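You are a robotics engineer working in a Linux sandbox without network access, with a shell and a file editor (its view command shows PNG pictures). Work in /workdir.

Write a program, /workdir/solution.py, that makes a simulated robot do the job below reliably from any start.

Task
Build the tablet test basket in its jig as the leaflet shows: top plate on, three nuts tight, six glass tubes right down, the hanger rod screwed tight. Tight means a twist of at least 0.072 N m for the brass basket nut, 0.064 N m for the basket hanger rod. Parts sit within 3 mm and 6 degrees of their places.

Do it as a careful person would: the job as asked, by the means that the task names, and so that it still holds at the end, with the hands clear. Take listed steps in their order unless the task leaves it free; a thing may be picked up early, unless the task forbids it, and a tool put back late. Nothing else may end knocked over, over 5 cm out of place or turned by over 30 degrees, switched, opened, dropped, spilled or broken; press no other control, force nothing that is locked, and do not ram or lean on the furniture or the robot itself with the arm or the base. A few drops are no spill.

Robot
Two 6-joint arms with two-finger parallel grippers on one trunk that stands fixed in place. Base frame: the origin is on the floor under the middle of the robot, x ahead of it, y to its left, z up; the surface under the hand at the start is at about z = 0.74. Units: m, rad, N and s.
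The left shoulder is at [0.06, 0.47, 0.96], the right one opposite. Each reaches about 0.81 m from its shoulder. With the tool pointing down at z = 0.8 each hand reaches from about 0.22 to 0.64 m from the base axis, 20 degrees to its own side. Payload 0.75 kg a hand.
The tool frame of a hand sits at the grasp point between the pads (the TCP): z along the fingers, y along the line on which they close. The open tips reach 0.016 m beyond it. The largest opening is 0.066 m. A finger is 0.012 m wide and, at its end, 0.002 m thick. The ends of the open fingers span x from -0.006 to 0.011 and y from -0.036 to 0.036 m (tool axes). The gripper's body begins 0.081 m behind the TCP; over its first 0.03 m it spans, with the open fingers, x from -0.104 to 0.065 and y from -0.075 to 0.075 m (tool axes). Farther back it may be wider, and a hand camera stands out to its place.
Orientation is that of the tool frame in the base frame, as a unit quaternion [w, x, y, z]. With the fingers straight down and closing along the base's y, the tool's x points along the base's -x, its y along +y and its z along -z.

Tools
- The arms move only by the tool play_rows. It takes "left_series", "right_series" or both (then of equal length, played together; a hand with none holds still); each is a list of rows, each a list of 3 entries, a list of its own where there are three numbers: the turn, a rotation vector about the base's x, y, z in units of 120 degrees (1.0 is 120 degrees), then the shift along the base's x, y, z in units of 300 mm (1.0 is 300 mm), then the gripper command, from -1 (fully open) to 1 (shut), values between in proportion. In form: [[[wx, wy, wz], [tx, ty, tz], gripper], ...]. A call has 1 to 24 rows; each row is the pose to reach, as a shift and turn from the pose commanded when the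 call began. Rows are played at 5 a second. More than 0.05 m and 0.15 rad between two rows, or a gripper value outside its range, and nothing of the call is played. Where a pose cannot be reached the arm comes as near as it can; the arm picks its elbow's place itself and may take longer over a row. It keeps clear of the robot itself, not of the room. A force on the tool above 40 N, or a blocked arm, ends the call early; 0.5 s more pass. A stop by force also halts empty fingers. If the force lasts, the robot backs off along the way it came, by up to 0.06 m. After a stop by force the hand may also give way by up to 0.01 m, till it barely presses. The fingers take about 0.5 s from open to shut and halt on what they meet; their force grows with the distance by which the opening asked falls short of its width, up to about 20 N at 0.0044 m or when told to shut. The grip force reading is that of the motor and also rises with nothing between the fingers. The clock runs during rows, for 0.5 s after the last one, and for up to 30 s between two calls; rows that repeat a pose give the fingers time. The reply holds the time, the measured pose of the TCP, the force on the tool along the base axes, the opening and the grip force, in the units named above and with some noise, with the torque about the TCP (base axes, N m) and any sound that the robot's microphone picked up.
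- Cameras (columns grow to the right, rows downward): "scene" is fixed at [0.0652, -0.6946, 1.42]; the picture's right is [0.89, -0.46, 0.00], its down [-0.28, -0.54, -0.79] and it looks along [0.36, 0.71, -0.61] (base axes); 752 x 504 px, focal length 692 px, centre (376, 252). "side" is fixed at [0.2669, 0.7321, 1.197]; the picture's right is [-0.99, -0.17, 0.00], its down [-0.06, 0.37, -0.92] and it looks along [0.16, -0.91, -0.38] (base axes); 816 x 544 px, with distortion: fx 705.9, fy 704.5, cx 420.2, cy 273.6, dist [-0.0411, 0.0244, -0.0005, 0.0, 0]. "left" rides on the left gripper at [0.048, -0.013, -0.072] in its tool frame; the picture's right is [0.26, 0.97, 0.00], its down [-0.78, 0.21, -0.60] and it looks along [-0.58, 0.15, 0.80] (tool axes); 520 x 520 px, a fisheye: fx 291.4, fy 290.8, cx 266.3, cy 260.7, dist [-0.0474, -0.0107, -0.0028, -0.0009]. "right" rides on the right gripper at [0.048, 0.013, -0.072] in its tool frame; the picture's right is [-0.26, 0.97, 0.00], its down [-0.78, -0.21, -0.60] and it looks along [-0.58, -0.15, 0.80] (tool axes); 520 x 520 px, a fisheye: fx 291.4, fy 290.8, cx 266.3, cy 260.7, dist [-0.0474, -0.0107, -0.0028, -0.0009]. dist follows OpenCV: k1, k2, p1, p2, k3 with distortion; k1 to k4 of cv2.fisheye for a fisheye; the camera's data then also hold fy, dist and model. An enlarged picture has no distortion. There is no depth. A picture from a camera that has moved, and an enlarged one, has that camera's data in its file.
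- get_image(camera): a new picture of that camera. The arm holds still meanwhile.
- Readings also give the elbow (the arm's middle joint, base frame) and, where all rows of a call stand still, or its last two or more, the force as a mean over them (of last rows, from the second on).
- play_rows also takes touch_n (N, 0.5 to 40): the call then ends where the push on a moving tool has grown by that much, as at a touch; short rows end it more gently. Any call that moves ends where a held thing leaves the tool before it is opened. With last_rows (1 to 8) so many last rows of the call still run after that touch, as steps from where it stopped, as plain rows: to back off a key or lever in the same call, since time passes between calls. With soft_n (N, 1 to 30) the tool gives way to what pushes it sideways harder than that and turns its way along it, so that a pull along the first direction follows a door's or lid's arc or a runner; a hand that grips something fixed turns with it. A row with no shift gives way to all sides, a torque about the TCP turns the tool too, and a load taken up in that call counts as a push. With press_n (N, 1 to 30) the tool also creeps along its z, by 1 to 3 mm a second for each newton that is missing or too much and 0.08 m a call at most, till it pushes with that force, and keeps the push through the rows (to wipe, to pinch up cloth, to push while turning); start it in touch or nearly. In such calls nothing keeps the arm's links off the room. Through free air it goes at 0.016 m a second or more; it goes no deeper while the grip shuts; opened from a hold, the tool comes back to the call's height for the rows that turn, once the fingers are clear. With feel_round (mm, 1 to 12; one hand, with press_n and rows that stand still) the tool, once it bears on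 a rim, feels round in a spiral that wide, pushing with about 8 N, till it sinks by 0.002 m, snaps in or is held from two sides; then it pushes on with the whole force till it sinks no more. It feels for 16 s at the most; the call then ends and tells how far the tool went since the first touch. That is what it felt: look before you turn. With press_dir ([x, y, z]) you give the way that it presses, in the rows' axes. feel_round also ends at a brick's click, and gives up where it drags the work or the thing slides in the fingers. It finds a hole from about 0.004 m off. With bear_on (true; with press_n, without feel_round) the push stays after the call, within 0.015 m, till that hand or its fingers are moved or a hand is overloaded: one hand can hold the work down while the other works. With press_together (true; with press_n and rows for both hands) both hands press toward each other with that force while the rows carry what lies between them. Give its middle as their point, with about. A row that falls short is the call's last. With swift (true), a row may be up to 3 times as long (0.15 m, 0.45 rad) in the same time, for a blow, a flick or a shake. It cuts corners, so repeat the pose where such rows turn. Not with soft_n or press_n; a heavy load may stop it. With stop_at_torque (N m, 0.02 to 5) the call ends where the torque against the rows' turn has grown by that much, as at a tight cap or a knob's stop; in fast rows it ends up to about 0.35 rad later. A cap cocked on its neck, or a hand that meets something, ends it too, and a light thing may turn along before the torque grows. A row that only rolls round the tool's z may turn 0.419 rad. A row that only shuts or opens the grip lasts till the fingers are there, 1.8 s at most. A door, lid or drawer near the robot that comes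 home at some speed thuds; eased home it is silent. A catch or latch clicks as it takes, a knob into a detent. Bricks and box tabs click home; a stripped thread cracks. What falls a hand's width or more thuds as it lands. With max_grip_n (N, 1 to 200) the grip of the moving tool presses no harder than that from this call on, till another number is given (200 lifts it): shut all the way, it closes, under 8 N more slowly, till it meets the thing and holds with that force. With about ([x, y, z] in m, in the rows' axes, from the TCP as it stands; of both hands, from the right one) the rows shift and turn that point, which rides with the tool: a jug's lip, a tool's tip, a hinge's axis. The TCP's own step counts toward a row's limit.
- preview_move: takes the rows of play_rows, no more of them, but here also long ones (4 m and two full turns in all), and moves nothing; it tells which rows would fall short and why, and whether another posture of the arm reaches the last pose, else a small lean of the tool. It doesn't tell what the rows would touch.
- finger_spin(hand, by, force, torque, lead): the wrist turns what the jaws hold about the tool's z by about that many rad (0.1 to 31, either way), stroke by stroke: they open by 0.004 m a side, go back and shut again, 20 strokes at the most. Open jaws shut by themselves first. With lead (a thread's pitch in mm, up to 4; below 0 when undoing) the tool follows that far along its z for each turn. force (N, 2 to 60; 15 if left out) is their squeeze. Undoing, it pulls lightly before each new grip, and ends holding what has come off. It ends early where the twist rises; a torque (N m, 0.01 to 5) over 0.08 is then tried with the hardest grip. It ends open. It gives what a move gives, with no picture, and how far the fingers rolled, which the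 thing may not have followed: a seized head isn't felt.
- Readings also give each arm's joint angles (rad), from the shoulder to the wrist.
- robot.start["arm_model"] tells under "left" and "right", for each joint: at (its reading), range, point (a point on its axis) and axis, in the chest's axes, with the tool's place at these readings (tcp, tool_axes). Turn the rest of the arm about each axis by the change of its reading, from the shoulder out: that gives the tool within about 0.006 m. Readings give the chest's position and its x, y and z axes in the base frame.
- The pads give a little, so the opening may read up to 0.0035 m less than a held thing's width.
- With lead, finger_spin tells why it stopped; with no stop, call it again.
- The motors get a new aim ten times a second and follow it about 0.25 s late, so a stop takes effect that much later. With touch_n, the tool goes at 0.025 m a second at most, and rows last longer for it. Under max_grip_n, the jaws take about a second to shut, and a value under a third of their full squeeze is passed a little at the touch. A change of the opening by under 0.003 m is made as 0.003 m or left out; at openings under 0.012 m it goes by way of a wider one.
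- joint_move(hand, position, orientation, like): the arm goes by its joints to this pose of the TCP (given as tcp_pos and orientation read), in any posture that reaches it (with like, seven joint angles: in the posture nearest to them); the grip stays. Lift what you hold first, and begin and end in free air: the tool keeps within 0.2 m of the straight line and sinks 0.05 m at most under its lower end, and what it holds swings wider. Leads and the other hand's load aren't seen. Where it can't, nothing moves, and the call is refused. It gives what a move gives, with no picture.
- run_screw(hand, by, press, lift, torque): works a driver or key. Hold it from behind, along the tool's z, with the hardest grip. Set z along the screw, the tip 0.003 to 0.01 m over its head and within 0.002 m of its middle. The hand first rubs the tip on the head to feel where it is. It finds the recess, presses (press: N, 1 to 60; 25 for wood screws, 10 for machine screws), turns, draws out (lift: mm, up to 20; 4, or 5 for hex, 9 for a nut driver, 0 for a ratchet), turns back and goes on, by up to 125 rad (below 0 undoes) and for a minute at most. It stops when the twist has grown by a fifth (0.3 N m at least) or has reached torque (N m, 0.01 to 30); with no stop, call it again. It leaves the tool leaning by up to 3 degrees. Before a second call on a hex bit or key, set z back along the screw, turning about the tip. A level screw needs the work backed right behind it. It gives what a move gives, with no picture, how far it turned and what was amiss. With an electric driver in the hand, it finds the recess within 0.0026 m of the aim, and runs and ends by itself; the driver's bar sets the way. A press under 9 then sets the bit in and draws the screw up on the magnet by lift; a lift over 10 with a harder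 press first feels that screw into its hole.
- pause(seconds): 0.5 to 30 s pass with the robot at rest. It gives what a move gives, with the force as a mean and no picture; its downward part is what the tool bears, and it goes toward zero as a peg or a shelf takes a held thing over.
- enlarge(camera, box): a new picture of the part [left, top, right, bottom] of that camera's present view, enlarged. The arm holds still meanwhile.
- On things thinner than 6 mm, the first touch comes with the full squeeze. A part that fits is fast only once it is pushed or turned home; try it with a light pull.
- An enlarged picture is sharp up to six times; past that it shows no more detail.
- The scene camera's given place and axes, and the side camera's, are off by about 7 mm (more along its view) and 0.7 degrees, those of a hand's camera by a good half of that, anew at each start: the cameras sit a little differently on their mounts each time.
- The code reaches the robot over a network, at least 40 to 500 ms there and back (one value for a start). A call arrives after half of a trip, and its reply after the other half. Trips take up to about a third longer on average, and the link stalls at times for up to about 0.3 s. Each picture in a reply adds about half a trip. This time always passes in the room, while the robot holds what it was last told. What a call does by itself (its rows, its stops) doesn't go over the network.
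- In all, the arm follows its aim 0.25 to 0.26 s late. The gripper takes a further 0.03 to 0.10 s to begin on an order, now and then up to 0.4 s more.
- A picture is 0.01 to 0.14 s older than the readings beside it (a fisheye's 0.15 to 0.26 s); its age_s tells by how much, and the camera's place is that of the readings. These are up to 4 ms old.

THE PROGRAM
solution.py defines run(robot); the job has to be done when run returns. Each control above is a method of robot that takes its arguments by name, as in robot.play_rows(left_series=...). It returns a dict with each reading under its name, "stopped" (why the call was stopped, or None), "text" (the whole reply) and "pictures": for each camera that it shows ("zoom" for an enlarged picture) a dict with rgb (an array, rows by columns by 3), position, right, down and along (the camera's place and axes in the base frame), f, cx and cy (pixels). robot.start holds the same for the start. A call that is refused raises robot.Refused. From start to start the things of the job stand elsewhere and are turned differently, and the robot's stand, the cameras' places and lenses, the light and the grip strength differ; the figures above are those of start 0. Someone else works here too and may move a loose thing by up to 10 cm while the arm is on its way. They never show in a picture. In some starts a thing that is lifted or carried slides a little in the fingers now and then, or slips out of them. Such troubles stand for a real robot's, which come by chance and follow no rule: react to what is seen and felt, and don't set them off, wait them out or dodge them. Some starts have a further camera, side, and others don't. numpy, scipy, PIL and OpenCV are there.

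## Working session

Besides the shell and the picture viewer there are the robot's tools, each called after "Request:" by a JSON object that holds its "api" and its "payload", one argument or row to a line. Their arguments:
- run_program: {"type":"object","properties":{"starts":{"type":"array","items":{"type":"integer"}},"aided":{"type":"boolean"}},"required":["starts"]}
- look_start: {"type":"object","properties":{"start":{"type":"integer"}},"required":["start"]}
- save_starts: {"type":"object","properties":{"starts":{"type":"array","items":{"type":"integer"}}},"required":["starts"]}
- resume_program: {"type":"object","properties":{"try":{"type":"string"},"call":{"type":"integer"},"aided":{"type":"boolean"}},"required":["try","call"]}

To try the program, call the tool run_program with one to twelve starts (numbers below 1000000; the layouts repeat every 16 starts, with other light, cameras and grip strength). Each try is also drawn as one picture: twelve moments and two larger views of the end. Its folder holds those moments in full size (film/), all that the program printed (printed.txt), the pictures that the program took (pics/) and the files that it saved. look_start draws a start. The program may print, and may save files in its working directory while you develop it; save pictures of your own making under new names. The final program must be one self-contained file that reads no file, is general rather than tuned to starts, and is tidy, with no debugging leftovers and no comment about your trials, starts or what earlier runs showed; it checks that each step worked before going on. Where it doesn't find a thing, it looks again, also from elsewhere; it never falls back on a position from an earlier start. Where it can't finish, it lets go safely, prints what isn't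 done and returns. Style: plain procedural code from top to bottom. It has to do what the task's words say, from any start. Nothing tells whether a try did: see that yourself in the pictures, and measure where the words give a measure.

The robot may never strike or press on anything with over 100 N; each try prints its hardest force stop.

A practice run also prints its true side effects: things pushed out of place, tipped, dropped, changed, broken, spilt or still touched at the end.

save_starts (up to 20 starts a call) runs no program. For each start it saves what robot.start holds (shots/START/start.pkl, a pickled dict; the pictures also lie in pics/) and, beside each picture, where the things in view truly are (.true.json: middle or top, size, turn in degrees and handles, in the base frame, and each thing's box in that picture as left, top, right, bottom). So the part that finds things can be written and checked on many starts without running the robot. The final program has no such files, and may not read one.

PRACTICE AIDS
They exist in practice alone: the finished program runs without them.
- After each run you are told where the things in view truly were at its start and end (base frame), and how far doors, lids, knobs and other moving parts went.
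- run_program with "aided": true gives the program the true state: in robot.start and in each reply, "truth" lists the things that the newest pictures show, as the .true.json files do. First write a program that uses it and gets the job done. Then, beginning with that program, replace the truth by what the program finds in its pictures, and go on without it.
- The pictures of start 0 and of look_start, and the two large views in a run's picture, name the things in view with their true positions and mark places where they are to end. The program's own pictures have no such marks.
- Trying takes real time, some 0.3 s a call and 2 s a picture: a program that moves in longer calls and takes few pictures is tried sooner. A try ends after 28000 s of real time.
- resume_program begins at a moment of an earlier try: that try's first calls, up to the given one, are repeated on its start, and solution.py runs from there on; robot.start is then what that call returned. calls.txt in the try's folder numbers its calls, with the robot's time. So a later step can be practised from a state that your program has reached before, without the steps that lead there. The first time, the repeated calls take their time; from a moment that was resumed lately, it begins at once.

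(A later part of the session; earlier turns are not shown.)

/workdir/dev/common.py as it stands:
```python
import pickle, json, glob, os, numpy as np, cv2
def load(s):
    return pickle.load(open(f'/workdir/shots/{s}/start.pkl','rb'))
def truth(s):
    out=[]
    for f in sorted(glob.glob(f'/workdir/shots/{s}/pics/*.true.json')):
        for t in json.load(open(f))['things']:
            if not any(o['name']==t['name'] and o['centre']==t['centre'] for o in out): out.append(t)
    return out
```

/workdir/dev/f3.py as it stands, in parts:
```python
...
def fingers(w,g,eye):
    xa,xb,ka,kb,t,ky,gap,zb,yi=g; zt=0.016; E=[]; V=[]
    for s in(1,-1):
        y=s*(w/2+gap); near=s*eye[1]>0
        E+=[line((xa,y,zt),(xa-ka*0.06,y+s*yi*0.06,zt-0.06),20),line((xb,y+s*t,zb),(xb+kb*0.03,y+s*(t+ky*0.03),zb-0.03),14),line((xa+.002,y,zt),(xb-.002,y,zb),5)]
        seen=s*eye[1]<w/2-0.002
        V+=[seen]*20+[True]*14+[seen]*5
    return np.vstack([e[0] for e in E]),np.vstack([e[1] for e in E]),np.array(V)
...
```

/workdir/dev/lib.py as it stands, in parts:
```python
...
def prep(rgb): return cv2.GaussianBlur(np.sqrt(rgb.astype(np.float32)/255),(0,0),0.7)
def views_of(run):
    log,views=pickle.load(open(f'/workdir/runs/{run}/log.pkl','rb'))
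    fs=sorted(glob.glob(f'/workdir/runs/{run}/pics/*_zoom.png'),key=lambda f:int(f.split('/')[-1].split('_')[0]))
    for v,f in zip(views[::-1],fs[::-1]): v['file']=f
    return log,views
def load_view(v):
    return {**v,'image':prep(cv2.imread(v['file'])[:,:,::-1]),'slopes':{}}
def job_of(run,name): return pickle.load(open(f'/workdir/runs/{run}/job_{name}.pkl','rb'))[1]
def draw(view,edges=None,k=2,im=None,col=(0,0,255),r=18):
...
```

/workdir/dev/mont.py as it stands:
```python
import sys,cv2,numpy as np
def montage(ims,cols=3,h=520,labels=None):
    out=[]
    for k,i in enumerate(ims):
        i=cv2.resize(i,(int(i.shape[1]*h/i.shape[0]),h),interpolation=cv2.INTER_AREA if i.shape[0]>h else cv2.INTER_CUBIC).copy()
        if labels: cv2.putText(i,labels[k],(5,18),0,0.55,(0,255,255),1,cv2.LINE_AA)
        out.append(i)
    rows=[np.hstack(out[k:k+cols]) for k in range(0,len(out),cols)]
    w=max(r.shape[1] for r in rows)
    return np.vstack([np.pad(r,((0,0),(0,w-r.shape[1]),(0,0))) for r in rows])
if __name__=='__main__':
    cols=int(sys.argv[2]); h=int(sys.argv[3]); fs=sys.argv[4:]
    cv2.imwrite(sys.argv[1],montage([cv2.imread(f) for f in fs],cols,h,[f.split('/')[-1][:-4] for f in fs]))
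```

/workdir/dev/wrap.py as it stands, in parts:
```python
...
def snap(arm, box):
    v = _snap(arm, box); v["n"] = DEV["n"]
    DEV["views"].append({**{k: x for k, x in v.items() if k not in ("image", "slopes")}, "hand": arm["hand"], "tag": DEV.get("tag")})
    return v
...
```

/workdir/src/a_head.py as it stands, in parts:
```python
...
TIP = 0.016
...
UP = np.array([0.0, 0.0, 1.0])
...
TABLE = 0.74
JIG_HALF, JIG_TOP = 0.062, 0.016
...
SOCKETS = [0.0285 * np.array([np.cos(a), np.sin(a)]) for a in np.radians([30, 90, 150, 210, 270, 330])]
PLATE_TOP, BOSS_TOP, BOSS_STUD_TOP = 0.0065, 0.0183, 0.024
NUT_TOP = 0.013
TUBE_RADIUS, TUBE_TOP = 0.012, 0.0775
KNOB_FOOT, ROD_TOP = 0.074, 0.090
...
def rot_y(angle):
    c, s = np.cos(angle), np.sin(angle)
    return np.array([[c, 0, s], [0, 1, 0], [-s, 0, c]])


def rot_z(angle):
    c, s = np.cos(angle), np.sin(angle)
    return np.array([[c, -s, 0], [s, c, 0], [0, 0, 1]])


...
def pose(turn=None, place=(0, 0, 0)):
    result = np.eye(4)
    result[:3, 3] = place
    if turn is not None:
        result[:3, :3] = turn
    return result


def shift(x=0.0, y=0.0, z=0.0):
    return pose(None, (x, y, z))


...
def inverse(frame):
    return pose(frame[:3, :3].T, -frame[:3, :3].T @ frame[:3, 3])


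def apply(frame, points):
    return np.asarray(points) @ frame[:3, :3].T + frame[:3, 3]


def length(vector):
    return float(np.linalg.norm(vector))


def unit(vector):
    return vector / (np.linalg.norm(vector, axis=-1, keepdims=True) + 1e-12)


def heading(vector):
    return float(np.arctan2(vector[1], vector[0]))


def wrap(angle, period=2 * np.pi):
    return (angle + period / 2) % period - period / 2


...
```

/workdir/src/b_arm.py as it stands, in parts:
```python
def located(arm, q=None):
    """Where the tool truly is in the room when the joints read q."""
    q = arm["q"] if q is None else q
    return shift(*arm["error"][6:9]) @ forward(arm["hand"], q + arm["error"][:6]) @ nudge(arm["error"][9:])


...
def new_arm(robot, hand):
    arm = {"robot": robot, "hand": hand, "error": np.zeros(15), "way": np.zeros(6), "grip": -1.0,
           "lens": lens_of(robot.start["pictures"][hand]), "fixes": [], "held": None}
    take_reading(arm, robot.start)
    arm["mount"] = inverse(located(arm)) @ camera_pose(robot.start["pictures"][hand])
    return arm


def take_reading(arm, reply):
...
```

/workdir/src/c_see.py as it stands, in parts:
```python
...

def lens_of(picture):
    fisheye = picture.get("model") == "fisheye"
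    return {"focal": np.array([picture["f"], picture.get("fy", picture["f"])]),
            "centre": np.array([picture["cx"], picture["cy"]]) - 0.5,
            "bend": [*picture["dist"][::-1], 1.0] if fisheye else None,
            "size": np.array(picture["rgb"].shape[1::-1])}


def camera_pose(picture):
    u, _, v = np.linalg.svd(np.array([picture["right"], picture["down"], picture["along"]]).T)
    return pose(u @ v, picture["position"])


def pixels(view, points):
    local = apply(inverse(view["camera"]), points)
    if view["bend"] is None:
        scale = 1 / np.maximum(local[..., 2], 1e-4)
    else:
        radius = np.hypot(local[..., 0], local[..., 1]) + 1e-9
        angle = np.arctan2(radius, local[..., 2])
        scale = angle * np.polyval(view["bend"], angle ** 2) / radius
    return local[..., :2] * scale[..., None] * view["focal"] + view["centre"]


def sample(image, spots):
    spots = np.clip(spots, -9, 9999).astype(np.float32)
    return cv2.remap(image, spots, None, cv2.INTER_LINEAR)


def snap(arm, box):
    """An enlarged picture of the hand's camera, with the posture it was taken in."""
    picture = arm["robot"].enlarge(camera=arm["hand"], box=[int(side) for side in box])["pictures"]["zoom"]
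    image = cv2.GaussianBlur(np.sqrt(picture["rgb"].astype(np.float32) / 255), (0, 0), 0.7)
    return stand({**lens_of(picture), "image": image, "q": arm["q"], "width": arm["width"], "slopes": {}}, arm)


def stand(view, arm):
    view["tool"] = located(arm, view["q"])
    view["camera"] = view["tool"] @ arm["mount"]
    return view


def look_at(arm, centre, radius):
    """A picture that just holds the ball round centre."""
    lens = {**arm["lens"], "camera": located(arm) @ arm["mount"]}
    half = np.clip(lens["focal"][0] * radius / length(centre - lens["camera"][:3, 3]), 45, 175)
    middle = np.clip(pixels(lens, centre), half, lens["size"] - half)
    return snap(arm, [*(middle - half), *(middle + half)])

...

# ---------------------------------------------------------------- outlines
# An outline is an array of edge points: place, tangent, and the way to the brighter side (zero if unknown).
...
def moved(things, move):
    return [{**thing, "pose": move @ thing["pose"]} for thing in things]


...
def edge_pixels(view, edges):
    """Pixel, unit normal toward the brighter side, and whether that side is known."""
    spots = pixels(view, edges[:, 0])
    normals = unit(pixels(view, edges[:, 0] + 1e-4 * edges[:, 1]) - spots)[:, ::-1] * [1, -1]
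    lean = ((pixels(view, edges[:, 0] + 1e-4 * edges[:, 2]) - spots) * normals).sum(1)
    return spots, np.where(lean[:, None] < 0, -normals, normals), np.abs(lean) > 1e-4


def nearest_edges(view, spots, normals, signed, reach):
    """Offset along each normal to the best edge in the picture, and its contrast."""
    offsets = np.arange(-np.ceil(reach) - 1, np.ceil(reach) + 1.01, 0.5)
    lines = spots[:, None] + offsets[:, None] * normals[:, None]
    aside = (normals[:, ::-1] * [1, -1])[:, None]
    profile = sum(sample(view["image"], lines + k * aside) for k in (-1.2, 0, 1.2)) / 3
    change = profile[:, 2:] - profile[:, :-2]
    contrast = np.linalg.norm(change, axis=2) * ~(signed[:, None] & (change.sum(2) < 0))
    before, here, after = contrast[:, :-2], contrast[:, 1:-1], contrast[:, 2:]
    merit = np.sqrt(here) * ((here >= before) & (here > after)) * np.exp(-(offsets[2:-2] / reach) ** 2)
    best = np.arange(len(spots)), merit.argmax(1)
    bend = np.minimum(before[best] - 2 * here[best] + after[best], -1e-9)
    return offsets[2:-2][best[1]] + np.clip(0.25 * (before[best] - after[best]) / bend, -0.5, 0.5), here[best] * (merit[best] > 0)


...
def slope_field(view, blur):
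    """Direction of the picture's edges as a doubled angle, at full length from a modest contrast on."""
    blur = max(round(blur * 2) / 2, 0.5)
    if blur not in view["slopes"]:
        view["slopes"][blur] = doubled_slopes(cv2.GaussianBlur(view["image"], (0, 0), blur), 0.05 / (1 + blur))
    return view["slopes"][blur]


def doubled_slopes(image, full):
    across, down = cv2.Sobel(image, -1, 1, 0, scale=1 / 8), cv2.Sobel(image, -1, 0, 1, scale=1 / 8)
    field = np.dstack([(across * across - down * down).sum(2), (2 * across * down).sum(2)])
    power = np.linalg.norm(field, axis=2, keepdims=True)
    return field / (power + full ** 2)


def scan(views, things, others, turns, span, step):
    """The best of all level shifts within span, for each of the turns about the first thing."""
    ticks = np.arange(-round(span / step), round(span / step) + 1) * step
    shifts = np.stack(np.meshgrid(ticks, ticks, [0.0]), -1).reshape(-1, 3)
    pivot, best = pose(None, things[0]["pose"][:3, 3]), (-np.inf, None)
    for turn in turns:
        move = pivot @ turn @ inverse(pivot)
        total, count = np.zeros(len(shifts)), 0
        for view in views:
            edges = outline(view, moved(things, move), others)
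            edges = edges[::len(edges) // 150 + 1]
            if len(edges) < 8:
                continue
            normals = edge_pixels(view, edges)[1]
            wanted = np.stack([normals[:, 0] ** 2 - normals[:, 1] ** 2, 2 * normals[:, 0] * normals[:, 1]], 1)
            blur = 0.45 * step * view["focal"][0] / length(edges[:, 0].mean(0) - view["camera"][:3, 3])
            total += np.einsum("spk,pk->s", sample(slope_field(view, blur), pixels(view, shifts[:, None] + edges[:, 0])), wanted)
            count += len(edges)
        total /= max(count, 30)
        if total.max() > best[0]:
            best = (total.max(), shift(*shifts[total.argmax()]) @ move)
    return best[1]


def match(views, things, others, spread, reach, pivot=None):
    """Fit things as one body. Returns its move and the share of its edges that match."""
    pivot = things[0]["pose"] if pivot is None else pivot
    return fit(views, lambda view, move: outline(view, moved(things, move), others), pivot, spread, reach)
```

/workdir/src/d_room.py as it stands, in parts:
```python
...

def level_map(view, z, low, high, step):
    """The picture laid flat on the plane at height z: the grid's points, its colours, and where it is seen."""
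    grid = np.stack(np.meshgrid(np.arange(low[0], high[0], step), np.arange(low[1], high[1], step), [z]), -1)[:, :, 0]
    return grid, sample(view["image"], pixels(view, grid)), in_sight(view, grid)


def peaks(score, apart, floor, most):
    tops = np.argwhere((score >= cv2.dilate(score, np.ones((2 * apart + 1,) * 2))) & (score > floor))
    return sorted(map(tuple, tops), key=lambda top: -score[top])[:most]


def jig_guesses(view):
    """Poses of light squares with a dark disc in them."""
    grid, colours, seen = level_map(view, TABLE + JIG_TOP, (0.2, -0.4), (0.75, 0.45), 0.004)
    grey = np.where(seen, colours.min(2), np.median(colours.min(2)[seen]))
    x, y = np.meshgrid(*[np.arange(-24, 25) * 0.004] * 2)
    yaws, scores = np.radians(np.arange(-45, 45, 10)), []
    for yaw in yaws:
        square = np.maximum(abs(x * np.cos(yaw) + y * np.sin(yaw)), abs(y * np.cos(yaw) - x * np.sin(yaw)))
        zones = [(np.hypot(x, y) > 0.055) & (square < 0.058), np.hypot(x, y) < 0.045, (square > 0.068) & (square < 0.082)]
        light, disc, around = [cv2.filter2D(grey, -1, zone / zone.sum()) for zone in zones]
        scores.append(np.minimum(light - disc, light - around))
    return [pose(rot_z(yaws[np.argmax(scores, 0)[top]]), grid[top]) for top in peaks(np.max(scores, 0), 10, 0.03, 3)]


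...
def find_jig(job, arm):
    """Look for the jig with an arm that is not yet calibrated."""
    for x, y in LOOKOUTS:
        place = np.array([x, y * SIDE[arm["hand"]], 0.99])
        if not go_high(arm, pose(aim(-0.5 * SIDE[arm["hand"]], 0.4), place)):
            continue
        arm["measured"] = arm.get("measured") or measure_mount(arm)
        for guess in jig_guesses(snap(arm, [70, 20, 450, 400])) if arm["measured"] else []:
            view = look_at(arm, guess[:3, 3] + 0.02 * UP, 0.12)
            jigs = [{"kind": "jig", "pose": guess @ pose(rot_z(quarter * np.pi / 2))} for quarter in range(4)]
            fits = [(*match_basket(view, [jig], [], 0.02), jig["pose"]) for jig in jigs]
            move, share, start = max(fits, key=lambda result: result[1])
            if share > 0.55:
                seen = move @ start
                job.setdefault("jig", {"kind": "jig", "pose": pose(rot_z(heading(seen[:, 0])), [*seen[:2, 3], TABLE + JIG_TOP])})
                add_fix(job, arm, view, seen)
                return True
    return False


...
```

View /workdir/dev/m.png

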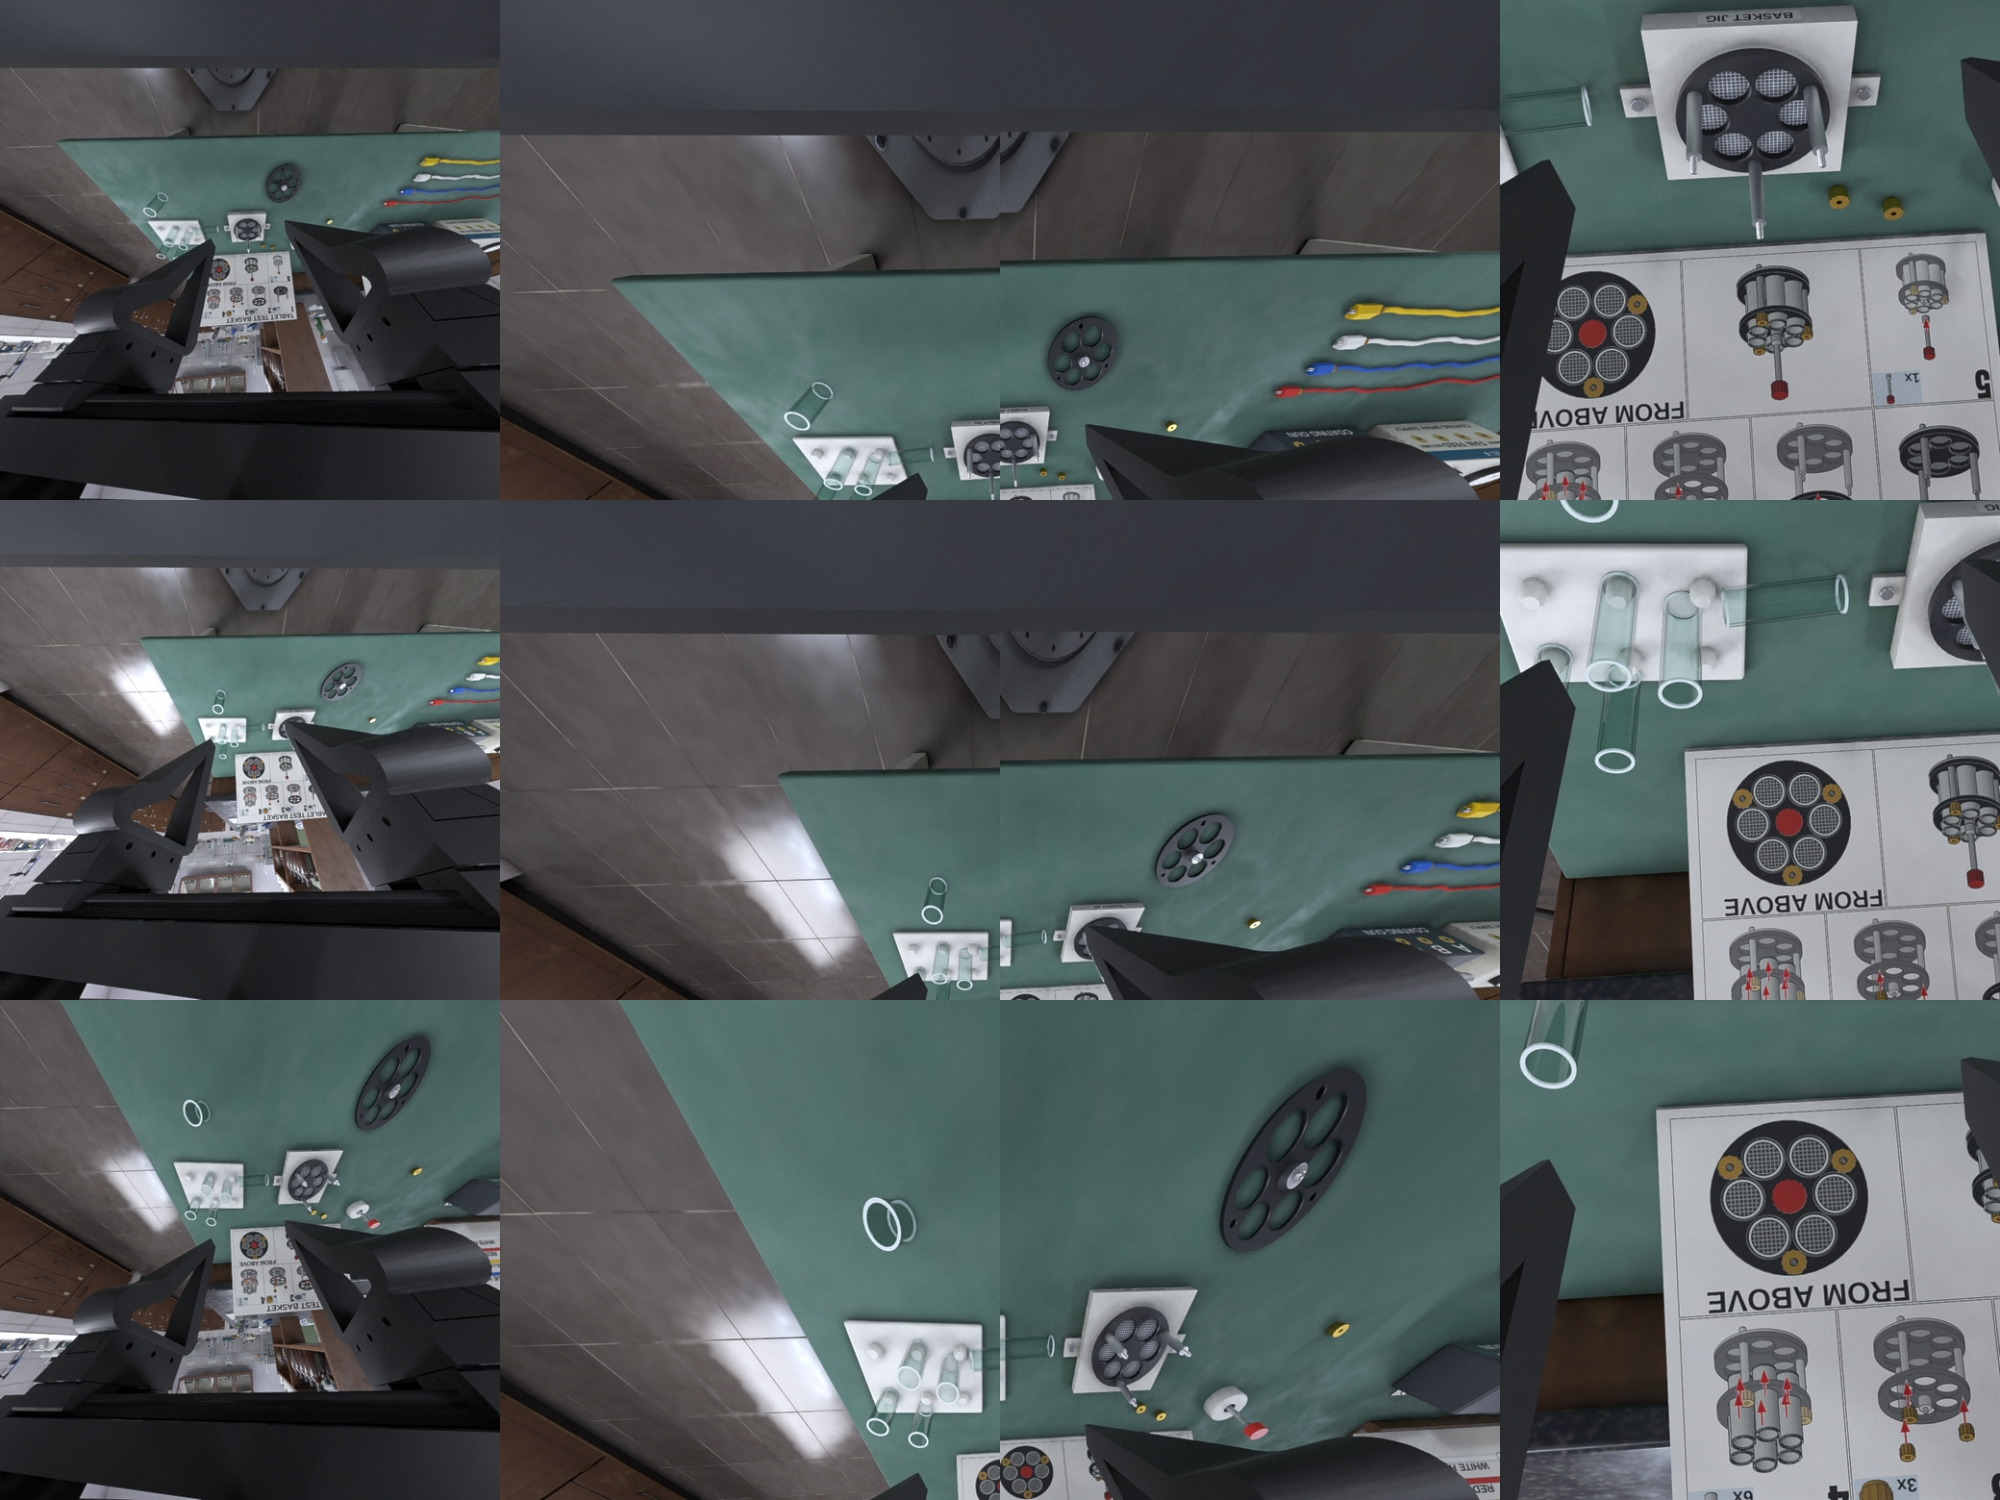

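```bash
cd /workdir/src; python3 - <<'E'
s=open('c_see.py').read()
a=s.index('def lens_of'); b=s.index('# ---------------------------------------------------------------- outlines')
s=s[:a]+'''def camera_pose(picture):
    u, _, v = np.linalg.svd(np.array([picture["right"], picture["down"], picture["along"]]).T)
    return pose(u @ v, picture["position"])


def pixels(view, points):
    local = apply(inverse(view["camera"]), points)
    return local[..., :2] * (view["focal"] / np.maximum(local[..., 2:], 1e-4)) + view["centre"]


def sample(image, spots):
    return cv2.remap(image, np.clip(spots, -9, 9999).astype(np.float32), None, cv2.INTER_LINEAR)


def clear_of_fingers(view, mount, size, margin=0.001):
    """A mask of the picture without its border and without the fingers."""
    mask = np.pad(np.ones(np.array(size) - 8, np.uint8), 4)
    for side in (1, -1):
        corners = [(x, side * (view["width"] / 2 + y), TIP + margin - back) for back in (0, 0.075)
                   for x in (-0.0014 - margin - 0.355 * back, 0.0084 + margin + 0.25 * back)
                   for y in (0.06 * back - margin, 0.002 + margin + 0.55 * back)]
        spots = pixels({**view, "camera": mount}, np.array(corners)).clip(-20000, 20000)
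        cv2.fillConvexPoly(mask, cv2.convexHull(spots.astype(np.int32)), 0)
    return mask


def snap(arm, box):
    """An enlarged picture of the hand's camera, with the posture it was taken in."""
    picture = arm["robot"].enlarge(camera=arm["hand"], box=[int(side) for side in box])["pictures"]["zoom"]
    view = {"image": cv2.GaussianBlur(np.sqrt(picture["rgb"].astype(np.float32) / 255), (0, 0), 0.7),
            "focal": picture["f"], "centre": np.array([picture["cx"], picture["cy"]]) - 0.5,
            "camera": located(arm) @ arm["mount"], "q": arm["q"], "width": arm["width"], "slopes": {}}
    return {**view, "clear": clear_of_fingers(view, arm["mount"], picture["rgb"].shape[:2])}


def look_at(arm, centre, radius):
    """A picture that just holds the ball round centre."""
    focal, middle, size = arm["lens"]
    local = apply(inverse(located(arm) @ arm["mount"]), centre)
    angle = np.arctan2(length(local[:2]), local[2])
    half = np.clip(focal * radius / length(local), 45, 150)
    middle = np.clip(middle + focal * angle * (1 - 0.05 * angle ** 2) * unit(local[:2]), half + 30, size - half - 30)
    return snap(arm, [*(middle - half), *(middle + half)])


def in_sight(view, points):
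    return sample(view["clear"], pixels(view, points)[None])[0] > 0


'''+s[b:]
s=s.replace('view["focal"][0]','view["focal"]')
open('c_see.py','w').write(s)
s=open('b_arm.py').read()
s=s.replace('''    arm = {"robot": robot, "hand": hand, "error": np.zeros(15), "way": np.zeros(6), "grip": -1.0,
           "lens": lens_of(robot.start["pictures"][hand]), "fixes": [], "held": None}
    take_reading(arm, robot.start)
    arm["mount"] = inverse(located(arm)) @ camera_pose(robot.start["pictures"][hand])
''','''    picture = robot.start["pictures"][hand]
    arm = {"robot": robot, "hand": hand, "error": np.zeros(15), "way": np.zeros(6), "grip": -1.0, "fixes": [], "held": None,
           "lens": (picture["f"], np.array([picture["cx"], picture["cy"]]), np.array(picture["rgb"].shape[1::-1]))}
    take_reading(arm, robot.start)
    arm["mount"] = inverse(located(arm)) @ camera_pose(picture)
''')
open('b_arm.py','w').write(s)
s=open('d_room.py').read()
a=s.index('def level_map'); b=s.index('def peaks')
s=s[:a]+'''def laid_flat(view, image, z, low, step, size):
    """An image of the view laid on the level plane at height z, in cells of one step from low on."""
    lens = np.array([[view["focal"], 0, view["centre"][0]], [0, view["focal"], view["centre"][1]], [0, 0, 1]])
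    plane = np.array([[step, 0, low[0]], [0, step, low[1]], [0, 0, z], [0, 0, 1]])
    warp = lens @ inverse(view["camera"])[:3] @ plane
    flat = cv2.warpPerspective(image, warp, size, flags=cv2.INTER_LINEAR | cv2.WARP_INVERSE_MAP)
    flat[np.add.outer(warp[2, 1] * np.arange(size[1]), warp[2, 0] * np.arange(size[0])) < 0.02 - warp[2, 2]] = 0
    return flat


'''+s[b:]
s=s.replace('''    grid, colours, seen = level_map(view, TABLE + JIG_TOP, (0.2, -0.4), (0.75, 0.45), 0.004)
    grey = np.where(seen, colours.min(2), np.median(colours.min(2)[seen]))
    x, y = np.meshgrid(*[np.arange(-24, 25) * 0.004] * 2)
''','''    low, step, usual = np.array([0.2, -0.4]), 0.004, np.median(view["image"].min(2))
    grey = laid_flat(view, (view["image"].min(2) - usual) * view["clear"], TABLE + JIG_TOP, low, step, (140, 210))
    x, y = np.meshgrid(*[np.arange(-24, 25) * step] * 2)
''').replace('''    return [pose(rot_z(yaws[np.argmax(scores, 0)[top]]), grid[top]) for top in peaks(np.max(scores, 0), 10, 0.03, 3)]
''','''    return [pose(rot_z(yaws[np.argmax(scores, 0)[top]]), [*(low + step * np.array(top[::-1])), TABLE + JIG_TOP])
            for top in peaks(np.max(scores, 0), 10, 0.03, 3)]
''').replace('snap(arm, [70, 20, 450, 400])','snap(arm, [110, 60, 410, 360])')
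open('d_room.py','w').write(s)
E
cd ../dev; python3 - <<'E'
s=open('lib.py').read()
s=s.replace("""    return {**v,'image':prep(cv2.imread(v['file'])[:,:,::-1]),'slopes':{}}
""","""    v={**v,'image':prep(cv2.imread(v['file'])[:,:,::-1]),'slopes':{}}
    if 'tool' in v: v['focal']=v['focal'][0]; v['mount']=inverse(v['tool'])@v['camera']
    v['clear']=clear_of_fingers(v,v['mount'],v['image'].shape[:2]); return v
def true_things(s,jig):
    T=common.truth(s%16); F=[t for t in T if t['name']=='basket frame'][0]['centre']; M=jig['pose']@shift(-F[0],-F[1],-0.756)
    K={'basket top plate':'plate','glass basket tube':'tube','brass basket nut':'nut','basket hanger rod':'rod','hanger stand':'stand'}
    return [(K[t['name']],apply(M,t['centre']),t['tilt'],t['yaw']) for t in T if t['name'] in K]
""")
open('lib.py','w').write(s)
s=open('wrap.py').read()
s=s.replace('''if k not in ("image", "slopes")}, "hand"''','''if k not in ("image", "slopes", "clear")}, "mount": arm["mount"], "hand"''')
open('wrap.py','w').write(s)
E
cat > o3.py <<'E'
exec(open('lib.py').read())
run=sys.argv[1]; log,views=views_of(run); job=job_of(run,'survey'); s=int(run.split('start')[1])
vs=[load_view(v) for i,v in enumerate([v for v in views if v['tag']=='survey']) if i%4]
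low,step,size=np.array([0.18,-0.48]),0.0015,(360,700)
def ridge(v):
    g=v['image'].min(2); k=cv2.getStructuringElement(cv2.MORPH_ELLIPSE,(9,9))
    e=np.clip((cv2.morphologyEx(g,cv2.MORPH_TOPHAT,k)-0.01)/0.08,0,1)
    return np.dstack([cv2.GaussianBlur(e,(0,0),1.0)*v['clear'],v['clear'].astype(np.float32)])
t=time.time(); R=[ridge(v) for v in vs]; out=[]
for z in (0.7405,0.7485,0.752,0.8175,0.8255):
    a=sum(laid_flat(v,r,z,low,step,size) for v,r in zip(vs,R)); out.append(a[...,0]/(a[...,1]+0.3))
print(time.time()-t, [round(v['focal']) for v in vs[:3]])
out.append(a[...,1]/12)
cv2.imwrite('m.png',(np.hstack(out).clip(0,1)*255).astype('uint8'))
E
python3 o3.py 012_start9
```

```text
1.4665582180023193 [240, 234, 680]
```

View /workdir/dev/m.png

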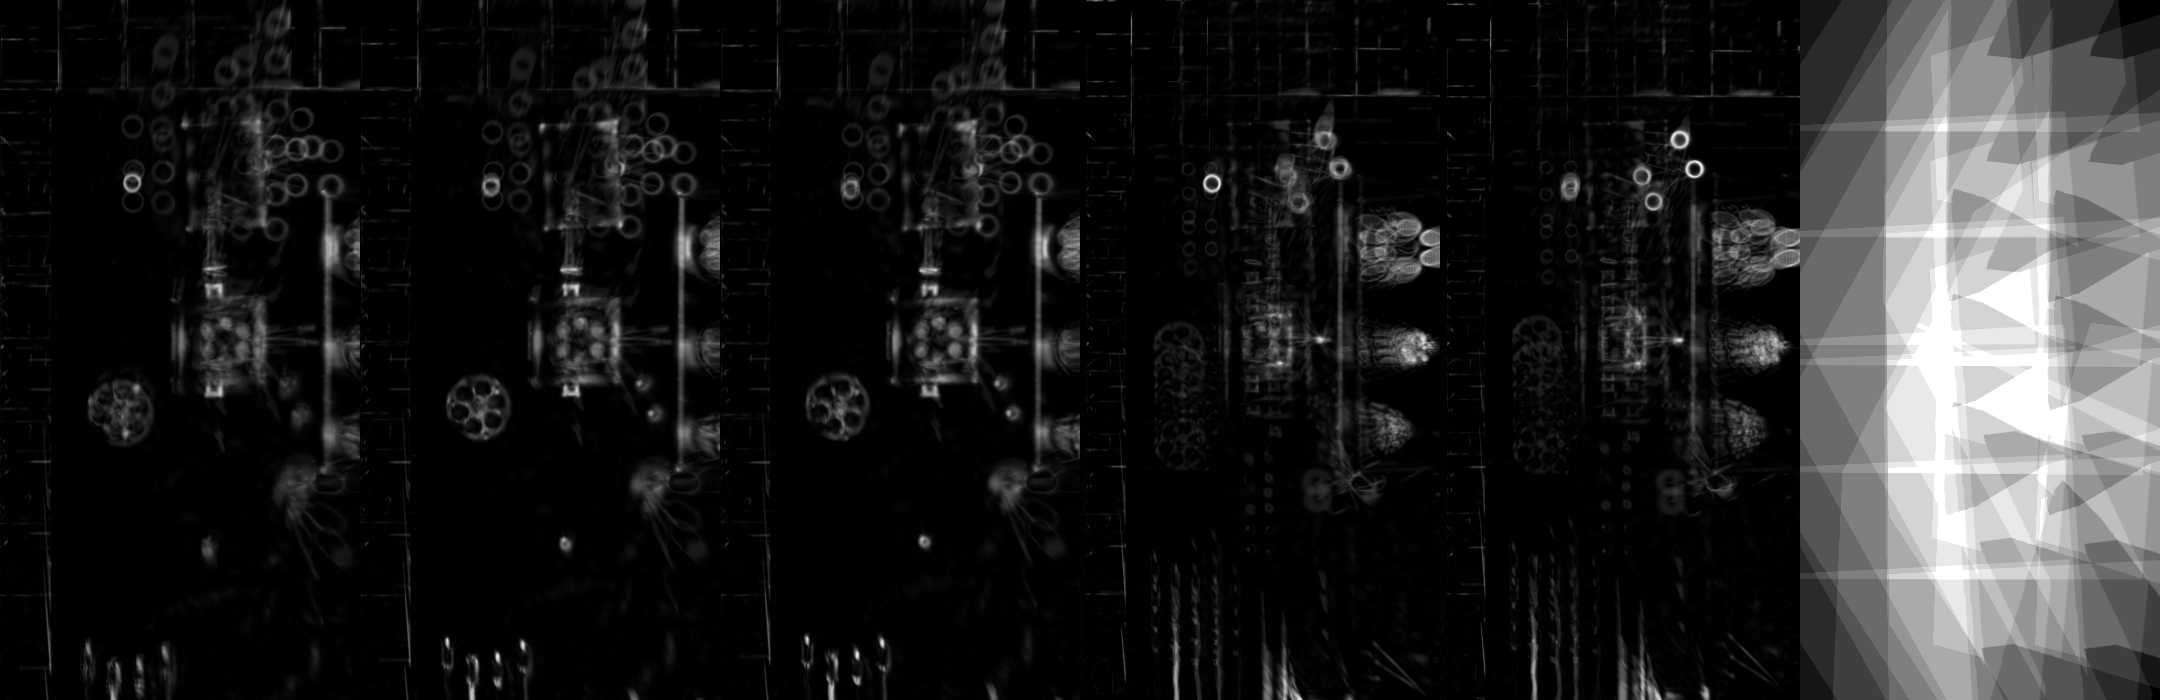

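```bash
cd /workdir/src; cat > e_find.py <<'E'


# ---------------------------------------------------------------- finding the loose parts

MAP_LOW, MAP_STEP, MAP_SIZE = np.array([0.17, -0.51]), 0.0015, (370, 750)
LENGTH = {"plate": BOSS_STUD_TOP, "nut": NUT_TOP, "tube": TUBE_TOP, "rod": ROD_TOP, "stand": 0.026}
RADIUS = {"plate": 0.049, "nut": 0.0078, "tube": TUBE_RADIUS, "rod": 0.011, "stand": 0.026}
CONVINCING = {"plate": 0.5, "nut": 0.4, "tube": 0.4, "rod": 0.4}


def middle(thing):
    return apply(thing["pose"], LENGTH[thing["kind"]] / 2 * UP)


def upright(thing):
    return thing["pose"][2, 2] > 0.95


def light_lines(image):
    lines = cv2.morphologyEx(image.min(2), cv2.MORPH_TOPHAT, cv2.getStructuringElement(cv2.MORPH_ELLIPSE, (11, 11)))
    return np.clip((lines - 0.01) / 0.08, 0, 1)


def any_edges(image):
    return np.linalg.norm(doubled_slopes(image, 0.02), axis=2)


def brassy(image):
    red, green, blue = np.moveaxis(image, 2, 0)
    return np.clip((np.minimum(red, green) - blue) / (red + 0.05) / 0.12 - 1, 0, 1) * (red > green)


def reddish(image):
    red, green, blue = np.moveaxis(image, 2, 0)
    return np.clip((red - np.maximum(green, blue)) / (red + 0.05) / 0.12 - 1.5, 0, 1)


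def maps_of(views, clue, heights):
    """The mean of a clue over all views, on level planes at these heights above the table."""
    sums = np.zeros((len(heights), *MAP_SIZE[::-1], 2), np.float32)
    for view in views:
        layer = np.dstack([cv2.GaussianBlur(clue(view["image"]), (0, 0), 1.0) * view["clear"], view["clear"]]).astype(np.float32)
        for total, height in zip(sums, heights):
            total += laid_flat(view, layer, TABLE + height, MAP_LOW, MAP_STEP, MAP_SIZE)
    return sums[..., 0] / (sums[..., 1] + 0.3)


def ring_score(plane, rings, band):
    """How much more the plane shows on the rings (centre, radius) than beside them."""
    half = int((max(length(centre) + radius for centre, radius in rings) + 3 * band) / MAP_STEP)
    cells = np.stack(np.meshgrid(*[np.arange(-half, half + 1) * MAP_STEP] * 2), -1)
    off = np.min([abs(np.linalg.norm(cells - centre, axis=2) - radius) for centre, radius in rings], 0)
    on, beside = off < band, (off > 1.6 * band) & (off < 3 * band)
    return cv2.filter2D(plane, -1, on / on.sum() - beside / beside.sum(), borderType=cv2.BORDER_CONSTANT)


def best_spots(scores, apart, floor, most):
    """Peaks over a list of score maps, as (which map, x and y)."""
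    scores = np.array(scores)
    return [(int(scores[:, row, column].argmax()), MAP_LOW + MAP_STEP * np.array([column, row]))
            for row, column in peaks(scores.max(0), int(apart / MAP_STEP), floor, most)]


def lying(yaw, slope=0.0):
    return pose(rot_z(yaw) @ rot_y(np.pi / 2 - slope))


def standing_guesses(views):
    """Guesses as (kind, first pose, other turns to try about its foot)."""
    still, guesses = [np.eye(4)], []
    feet = (0, 0.008)
    rims = [ring_score(plane, [((0, 0), 0.0112)], 0.0013) for plane in maps_of(views, light_lines, np.add(feet, TUBE_TOP))]
    for which, spot in best_spots(rims, 0.012, 0.07, 14):
        guesses.append(("tube", shift(*spot, TABLE + feet[which]), still))
    faces, yaws = maps_of(views, any_edges, [PLATE_TOP])[0], np.radians(np.arange(0, 60, 6))
    plates = [ring_score(faces, [((0, 0), 0.049)] + [(rot_z(yaw)[:2, :2] @ socket, 0.0136) for socket in SOCKETS], 0.0015) for yaw in yaws]
    for which, spot in best_spots(plates, 0.04, 0.06, 3):
        guesses += [("plate", pose(rot_z(yaws[which] + half), [*spot, TABLE]), still) for half in (0, np.pi / 3)]
    for _, spot in best_spots([ring_score(maps_of(views, brassy, [0.009])[0], [((0, 0), 0)], 0.007)], 0.008, 0.2, 8):
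        guesses.append(("nut", shift(*spot, TABLE), still))
    for _, spot in best_spots([ring_score(maps_of(views, reddish, [0.089])[0], [((0, 0), 0)], 0.01)], 0.02, 0.2, 4):
        guesses.append(("rod", shift(*spot, TABLE + 0.005), still))
    return guesses


def lying_tube_guesses(views):
    """Find rims that stand on edge, and try the tube on either side of each."""
    planes, layers, scores = maps_of(views, light_lines, np.arange(0.001, 0.04, 0.002)), [], []
    for yaw in np.radians(np.arange(0, 180, 10)):
        for level in range(5, 14, 2):
            ring = sum(np.roll(planes[level + round(5.5 * np.sin(a))], np.round(7.4 * np.cos(a) * np.array([np.cos(yaw), -np.sin(yaw)])).astype(int), (0, 1))
                       for a in np.radians(np.arange(10, 360, 20))) / 18
            along = np.round(3.5 * np.array([np.sin(yaw), np.cos(yaw)])).astype(int)
            scores.append(ring - np.maximum(np.roll(ring, along, (0, 1)), np.roll(ring, -along, (0, 1))))
            layers.append((yaw, 0.0015 + 0.002 * level))
    guesses = []
    for which, spot in best_spots(scores, 0.015, 0.06, 10):
        yaw, height = layers[which]
        slopes = [np.arcsin((other - height) / TUBE_TOP) for other in (0.012, 0.018, 0.024, 0.03)]
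        turns = [lying(yaw + side + off, slope) for side in (0, np.pi) for off in (-0.14, -0.07, 0, 0.07, 0.14) for slope in slopes]
        guesses.append(("tube", shift(*spot, TABLE + height), turns))
    return guesses


def fallen_guesses(views, kind):
    if kind == "tube":
        return lying_tube_guesses(views)
    clue, radius, at = (brassy, 0.0076, NUT_TOP / 2) if kind == "nut" else (reddish, 0.0109, 0.082)
    turns = [lying(yaw, 0.05 * (kind == "rod")) @ shift(z=-at) for yaw in np.radians(np.arange(0, 360, 6 if kind == "rod" else 15))]
    spots = best_spots([ring_score(maps_of(views, clue, [1.2 * radius])[0], [((0, 0), 0)], 0.9 * radius)], 0.01, 0.2, 6)
    return [(kind, shift(*spot, TABLE + radius), turns) for _, spot in spots if kind != "plate"]


def freedom(thing, doubt, tip=0.004):
    """How far a fit may turn and shift a part that rests on the table."""
    if upright(thing):
        return [tip, tip, 0.05 * (thing["kind"] == "plate"), doubt, doubt, 0.0015]
    return [0.08, 0.08, 0, doubt, doubt, doubt]


def confirm(views, kind, start, turns, others):
    """Fit a guess in the views that show it best. Returns the thing and the share of its edges that match."""
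    thing = {"kind": kind, "pose": start}
    spots = apply(start, np.outer([0, 1 if len(turns) == 1 else 0], LENGTH[kind] * UP))
    views = [view for view in views if in_sight(view, spots).any()]
    views = sorted(views, key=lambda view: length(view["camera"][:3, 3] - spots[0]) / view["focal"] + (not in_sight(view, spots).all()))[:5]
    thing = moved([thing], scan(views, [thing], others, turns, 0.003, 0.001))[0]
    move, share = match(views, [thing], others, freedom(thing, 0.003), 0.002)
    return moved([thing], move)[0], share


def axis_points(thing, count=7):
    return apply(thing["pose"], np.outer(np.linspace(0.1, 0.9, count), LENGTH[thing["kind"]] * UP))


def overlap(a, b):
    apart = np.linalg.norm(axis_points(a)[:, None] - axis_points(b), axis=2).min()
    return apart < 0.75 * (RADIUS[a["kind"]] + RADIUS[b["kind"]])


def find_parts(views, wanted, basket):
    """The best supported loose parts, at most wanted[kind] of each."""
    found = []

    def accept(guesses):
        results = [confirm(views, *guess, basket) for guess in guesses
                   if wanted[guess[0]] and length(guess[1][:2, 3] - basket[0]["pose"][:2, 3]) > 0.05]
        for thing, share in sorted(results, key=lambda result: -result[1]):
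            room = wanted[thing["kind"]] - sum(other["kind"] == thing["kind"] for other in found)
            if room and share > CONVINCING[thing["kind"]] and not any(overlap(thing, other) for other in found):
                found.append(thing)

    accept(standing_guesses(views))
    for kind in ("tube", "nut", "rod"):
        if sum(thing["kind"] == kind for thing in found) < wanted[kind]:
            accept(fallen_guesses(views, kind))
    return found
E
cd ../dev; cat > o4.py <<'E'
exec(open('lib.py').read())
_confirm=confirm
for run in sys.argv[1:]:
    log,views=views_of(run); job=job_of(run,'survey'); s=int(run.split('start')[1]); TT=true_things(s,job['jig'])
    vs=[load_view(v) for i,v in enumerate([v for v in views if v['tag']=='survey']) if i%4 or not run.startswith('012')]
    out=[]
    def confirm(views,kind,start,turns,others):
        th,sh=_confirm(views,kind,start,turns,others); d=min([middle(th)-t[1] for t in TT if t[0]==kind],key=length)
        out.append((kind+('' if len(turns)==1 else 'L'),length(d)<0.006,sh,d)); return th,sh
    t=time.time(); found=find_parts(vs,{'plate':1,'nut':3,'tube':6,'rod':1},[job['jig']])
    print(run,'%.1fs'%(time.time()-t),len(found),'max err',np.abs([min([middle(th)-t[1] for t in TT if t[0]==th['kind']],key=length) for th in found]).max(0)*1e3)
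    for k in sorted({o[0] for o in out}): print('   ',k,'true',[round(float(o[2]),2) for o in out if o[0]==k and o[1]],'false',[round(float(o[2]),2) for o in out if o[0]==k and not o[1]])
E
python3 o4.py 012_start{0,1,6,9,10,13}
```

```text
012_start0 11.4s 11 max err [1.15 0.81 0.88]
    nut true [0.87, 0.8, 0.5] false [0.37, 0.35, 0.22, 0.24, 0.24]
    plate true [0.68, 0.72] false []
    rod true [0.79] false [0.41, 0.15, 0.24]
    tube true [0.78, 0.73, 0.8, 0.72, 0.53] false [0.35, 0.39, 0.23, 0.25, 0.16, 0.16, 0.17, 0.1, 0.17]
    tubeL true [0.61, 0.7] false [0.26, 0.3, 0.16, 0.23, 0.25, 0.22, 0.38, 0.2]
012_start1 4.4s 11 max err [214.69  43.73   1.01]
    nut true [0.9, 0.95, 0.87] false [0.41]
    plate true [0.73, 0.78] false []
    rod true [0.91] false [0.22, 0.17, 0.42]
    tube true [0.85, 0.7, 0.4, 0.5, 0.49] false [0.45, 0.45, 0.26, 0.24, 0.22, 0.19, 0.26, 0.08, 0.22]
012_start6 4.1s 11 max err [1.01 1.61 1.47]
    nut true [0.94, 0.83, 0.91] false []
    plate true [0.72, 0.77] false []
    rod true [0.88] false [0.41, 0.21]
    tube true [0.75, 0.8, 0.57, 0.79, 0.69, 0.59] false [0.49, 0.43, 0.24, 0.18, 0.16, 0.24, 0.09]
012_start9 10.1s 11 max err [1.63 1.7  2.52]
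    nut true [0.64, 0.58, 0.66] false [0.34, 0.34, 0.27, 0.26]
    plate true [0.59, 0.64] false []
    rod true [0.63] false [0.36, 0.22]
    tube true [0.77, 0.71, 0.61, 0.51, 0.53] false [0.36, 0.4, 0.16, 0.16, 0.3, 0.23, 0.26, 0.19, 0.25]
    tubeL true [0.62] false [0.42, 0.43, 0.47, 0.21, 0.2, 0.25, 0.26, 0.33, 0.27]
012_start10 10.1s 11 max err [1.07 0.82 0.85]
    nut true [0.78, 0.93, 0.84] false [0.3, 0.44]
    plate true [0.78, 0.74] false []
    rod true [0.78] false [0.42, 0.19, 0.22]
    tube true [0.87, 0.8, 0.54, 0.53, 0.43] false [0.34, 0.34, 0.25, 0.15, 0.19, 0.23, 0.12, 0.25, 0.11]
    tubeL true [0.53, 0.68] false [0.37, 0.4, 0.23, 0.28, 0.26, 0.37, 0.47, 0.28]
012_start13 4.3s 11 max err [0.91 1.1  1.38]
    nut true [0.81, 0.88, 0.77] false [0.4, 0.38, 0.18, 0.21, 0.2]
    plate true [0.69, 0.66] false []
    rod true [0.69] false [0.41, 0.18, 0.19]
    tube true [0.84, 0.74, 0.52, 0.49, 0.57, 0.71] false [0.33, 0.38, 0.14, 0.29, 0.06, 0.17, 0.13, 0.3]
```

```bash
cd /workdir/src; python3 - <<'E'
s=open('c_see.py').read()
s=s.replace('''    return offsets[2:-2][best[1]] + np.clip(0.25 * (before[best] - after[best]) / bend, -0.5, 0.5), here[best] * (merit[best] > 0)
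''','''    gap = offsets[2:-2][best[1]] + np.clip(0.25 * (before[best] - after[best]) / bend, -0.5, 0.5)
    slopes = unit(sample(slope_field(view, 0.5), (spots + gap[:, None] * normals)[None])[0])
    return gap, here[best] * (merit[best] > 0) * ((slopes * doubled(normals)).sum(1) > 0.75)
''').replace('''def nearest_edges(''','''def doubled(normals):
    return np.stack([normals[:, 0] ** 2 - normals[:, 1] ** 2, 2 * normals[:, 0] * normals[:, 1]], 1)


def nearest_edges(''').replace('''            normals = edge_pixels(view, edges)[1]
            wanted = np.stack([normals[:, 0] ** 2 - normals[:, 1] ** 2, 2 * normals[:, 0] * normals[:, 1]], 1)
''','''            wanted = doubled(edge_pixels(view, edges)[1])
''').replace("Offset along each normal to the best edge in the picture, and its contrast.","Offset along each normal to the best edge in the picture, and its contrast if it runs the right way.")
open('c_see.py','w').write(s)
E
cd ../dev; python3 - <<'E'
s=open('o4.py').read()
s=s.replace("for run in","""_bs=best_spots; SC={}
def best_spots(scores,*a):
    r=_bs(scores,*a)
    for w,p in r: c,row=np.round((p-MAP_LOW)/MAP_STEP).astype(int); SC[tuple(p.round(4))]=scores[w][row,c]
    return r
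for run in""",1).replace("length(d)<0.006,sh,d)","length(d)<0.006,'%.2f/%.2f'%(sh,SC[tuple(start[:2,3].round(4))]),d)").replace("[round(float(o[2]),2) for o in out if o[0]==k and o[1]]","*[o[2] for o in out if o[0]==k and o[1]]").replace("[round(float(o[2]),2) for o in out if o[0]==k and not o[1]]","*[o[2] for o in out if o[0]==k and not o[1]][:5]")
s+="""    p=[t for t in TT if t[0]=='plate'][0]; print('    plate yaw err',[round(float(wrap(np.degrees(heading(t['pose'][:,0])-heading(job['jig']['pose'][:,0]))-p[3]-90,120)),1) for t in found if t['kind']=='plate'])
"""
open('o4.py','w').write(s)
E
python3 o4.py 012_start{0,1,6,9,10,13}
```

```text
012_start0 11.7s 11 max err [1.05 0.81 0.92]
    nut true 0.75/0.74 0.71/0.74 0.42/0.61 false 0.21/0.69 0.20/0.68 0.06/0.55 0.12/0.52 0.10/0.49
    plate true 0.65/0.15 0.68/0.15 false
    rod true 0.66/0.83 false 0.16/0.44 0.07/0.29 0.10/0.22
    tube true 0.73/0.51 0.68/0.50 0.72/0.46 0.60/0.45 0.48/0.37 false 0.16/0.17 0.19/0.16 0.12/0.13 0.07/0.10 0.05/0.10
    tubeL true 0.51/0.33 0.61/0.26 false 0.29/0.44 0.25/0.38 0.10/0.27 0.14/0.26 0.11/0.24
    plate yaw err [0.6]
012_start1 10.9s 7 max err [1.15 0.42 1.03]
    nut true 0.77/0.83 0.84/0.80 0.77/0.80 false 0.21/0.80
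    plate true 0.68/0.14 0.72/0.14 false
    rod true 0.80/0.85 false 0.12/0.40 0.07/0.32 0.14/0.32
    tube true 0.76/0.51 0.62/0.48 0.35/0.45 0.40/0.39 0.36/0.31 false 0.21/0.17 0.23/0.15 0.12/0.12 0.10/0.10 0.13/0.09
    tubeL true false 0.09/0.29 0.16/0.25 0.08/0.24 0.11/0.24 0.11/0.22
    plate yaw err [0.5]
012_start6 4.2s 11 max err [1.04 1.61 1.28]
    nut true 0.85/0.86 0.76/0.83 0.83/0.80 false
    plate true 0.68/0.13 0.71/0.13 false
    rod true 0.77/0.82 false 0.12/0.34 0.07/0.26
    tube true 0.63/0.43 0.65/0.41 0.50/0.41 0.75/0.41 0.63/0.34 0.47/0.25 false 0.19/0.16 0.17/0.15 0.12/0.08 0.11/0.08 0.13/0.08
    plate yaw err [0.4]
012_start9 11.6s 11 max err [1.5  1.71 2.43]
    nut true 0.58/0.71 0.51/0.70 0.53/0.70 false 0.18/0.72 0.20/0.70 0.08/0.48 0.09/0.42
    plate true 0.56/0.12 0.58/0.12 false
    rod true 0.51/0.79 false 0.09/0.35 0.09/0.22
    tube true 0.69/0.44 0.61/0.44 0.53/0.35 0.42/0.27 0.44/0.24 false 0.17/0.17 0.16/0.17 0.03/0.10 0.05/0.09 0.11/0.09
    tubeL true 0.54/0.43 false 0.31/0.40 0.43/0.32 0.45/0.31 0.20/0.26 0.13/0.26
    plate yaw err [-0.3]
012_start10 11.2s 10 max err [1.05 0.83 0.79]
    nut true 0.71/0.81 0.81/0.69 0.73/0.68 false 0.17/0.77 0.18/0.22
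    plate true 0.73/0.14 0.69/0.14 false
    rod true 0.68/0.82 false 0.15/0.43 0.09/0.24 0.07/0.24
    tube true 0.78/0.54 0.75/0.44 0.48/0.40 0.46/0.39 0.39/0.27 false 0.16/0.14 0.15/0.13 0.14/0.11 0.06/0.09 0.06/0.09
    tubeL true 0.41/0.49 0.54/0.41 false 0.35/0.35 0.39/0.30 0.10/0.27 0.12/0.25 0.08/0.25
    plate yaw err [0.3]
012_start13 5.0s 11 max err [0.91 1.1  1.32]
    nut true 0.69/0.89 0.77/0.87 0.69/0.83 false 0.22/0.72 0.23/0.70 0.04/0.49 0.08/0.44 0.07/0.43
    plate true 0.65/0.14 0.61/0.14 false
    rod true 0.56/0.84 false 0.11/0.41 0.10/0.38 0.08/0.24
    tube true 0.74/0.49 0.67/0.47 0.46/0.42 0.41/0.38 0.46/0.36 0.64/0.32 false 0.15/0.13 0.18/0.13 0.05/0.12 0.10/0.11 0.02/0.09
    plate yaw err [0.5]
```

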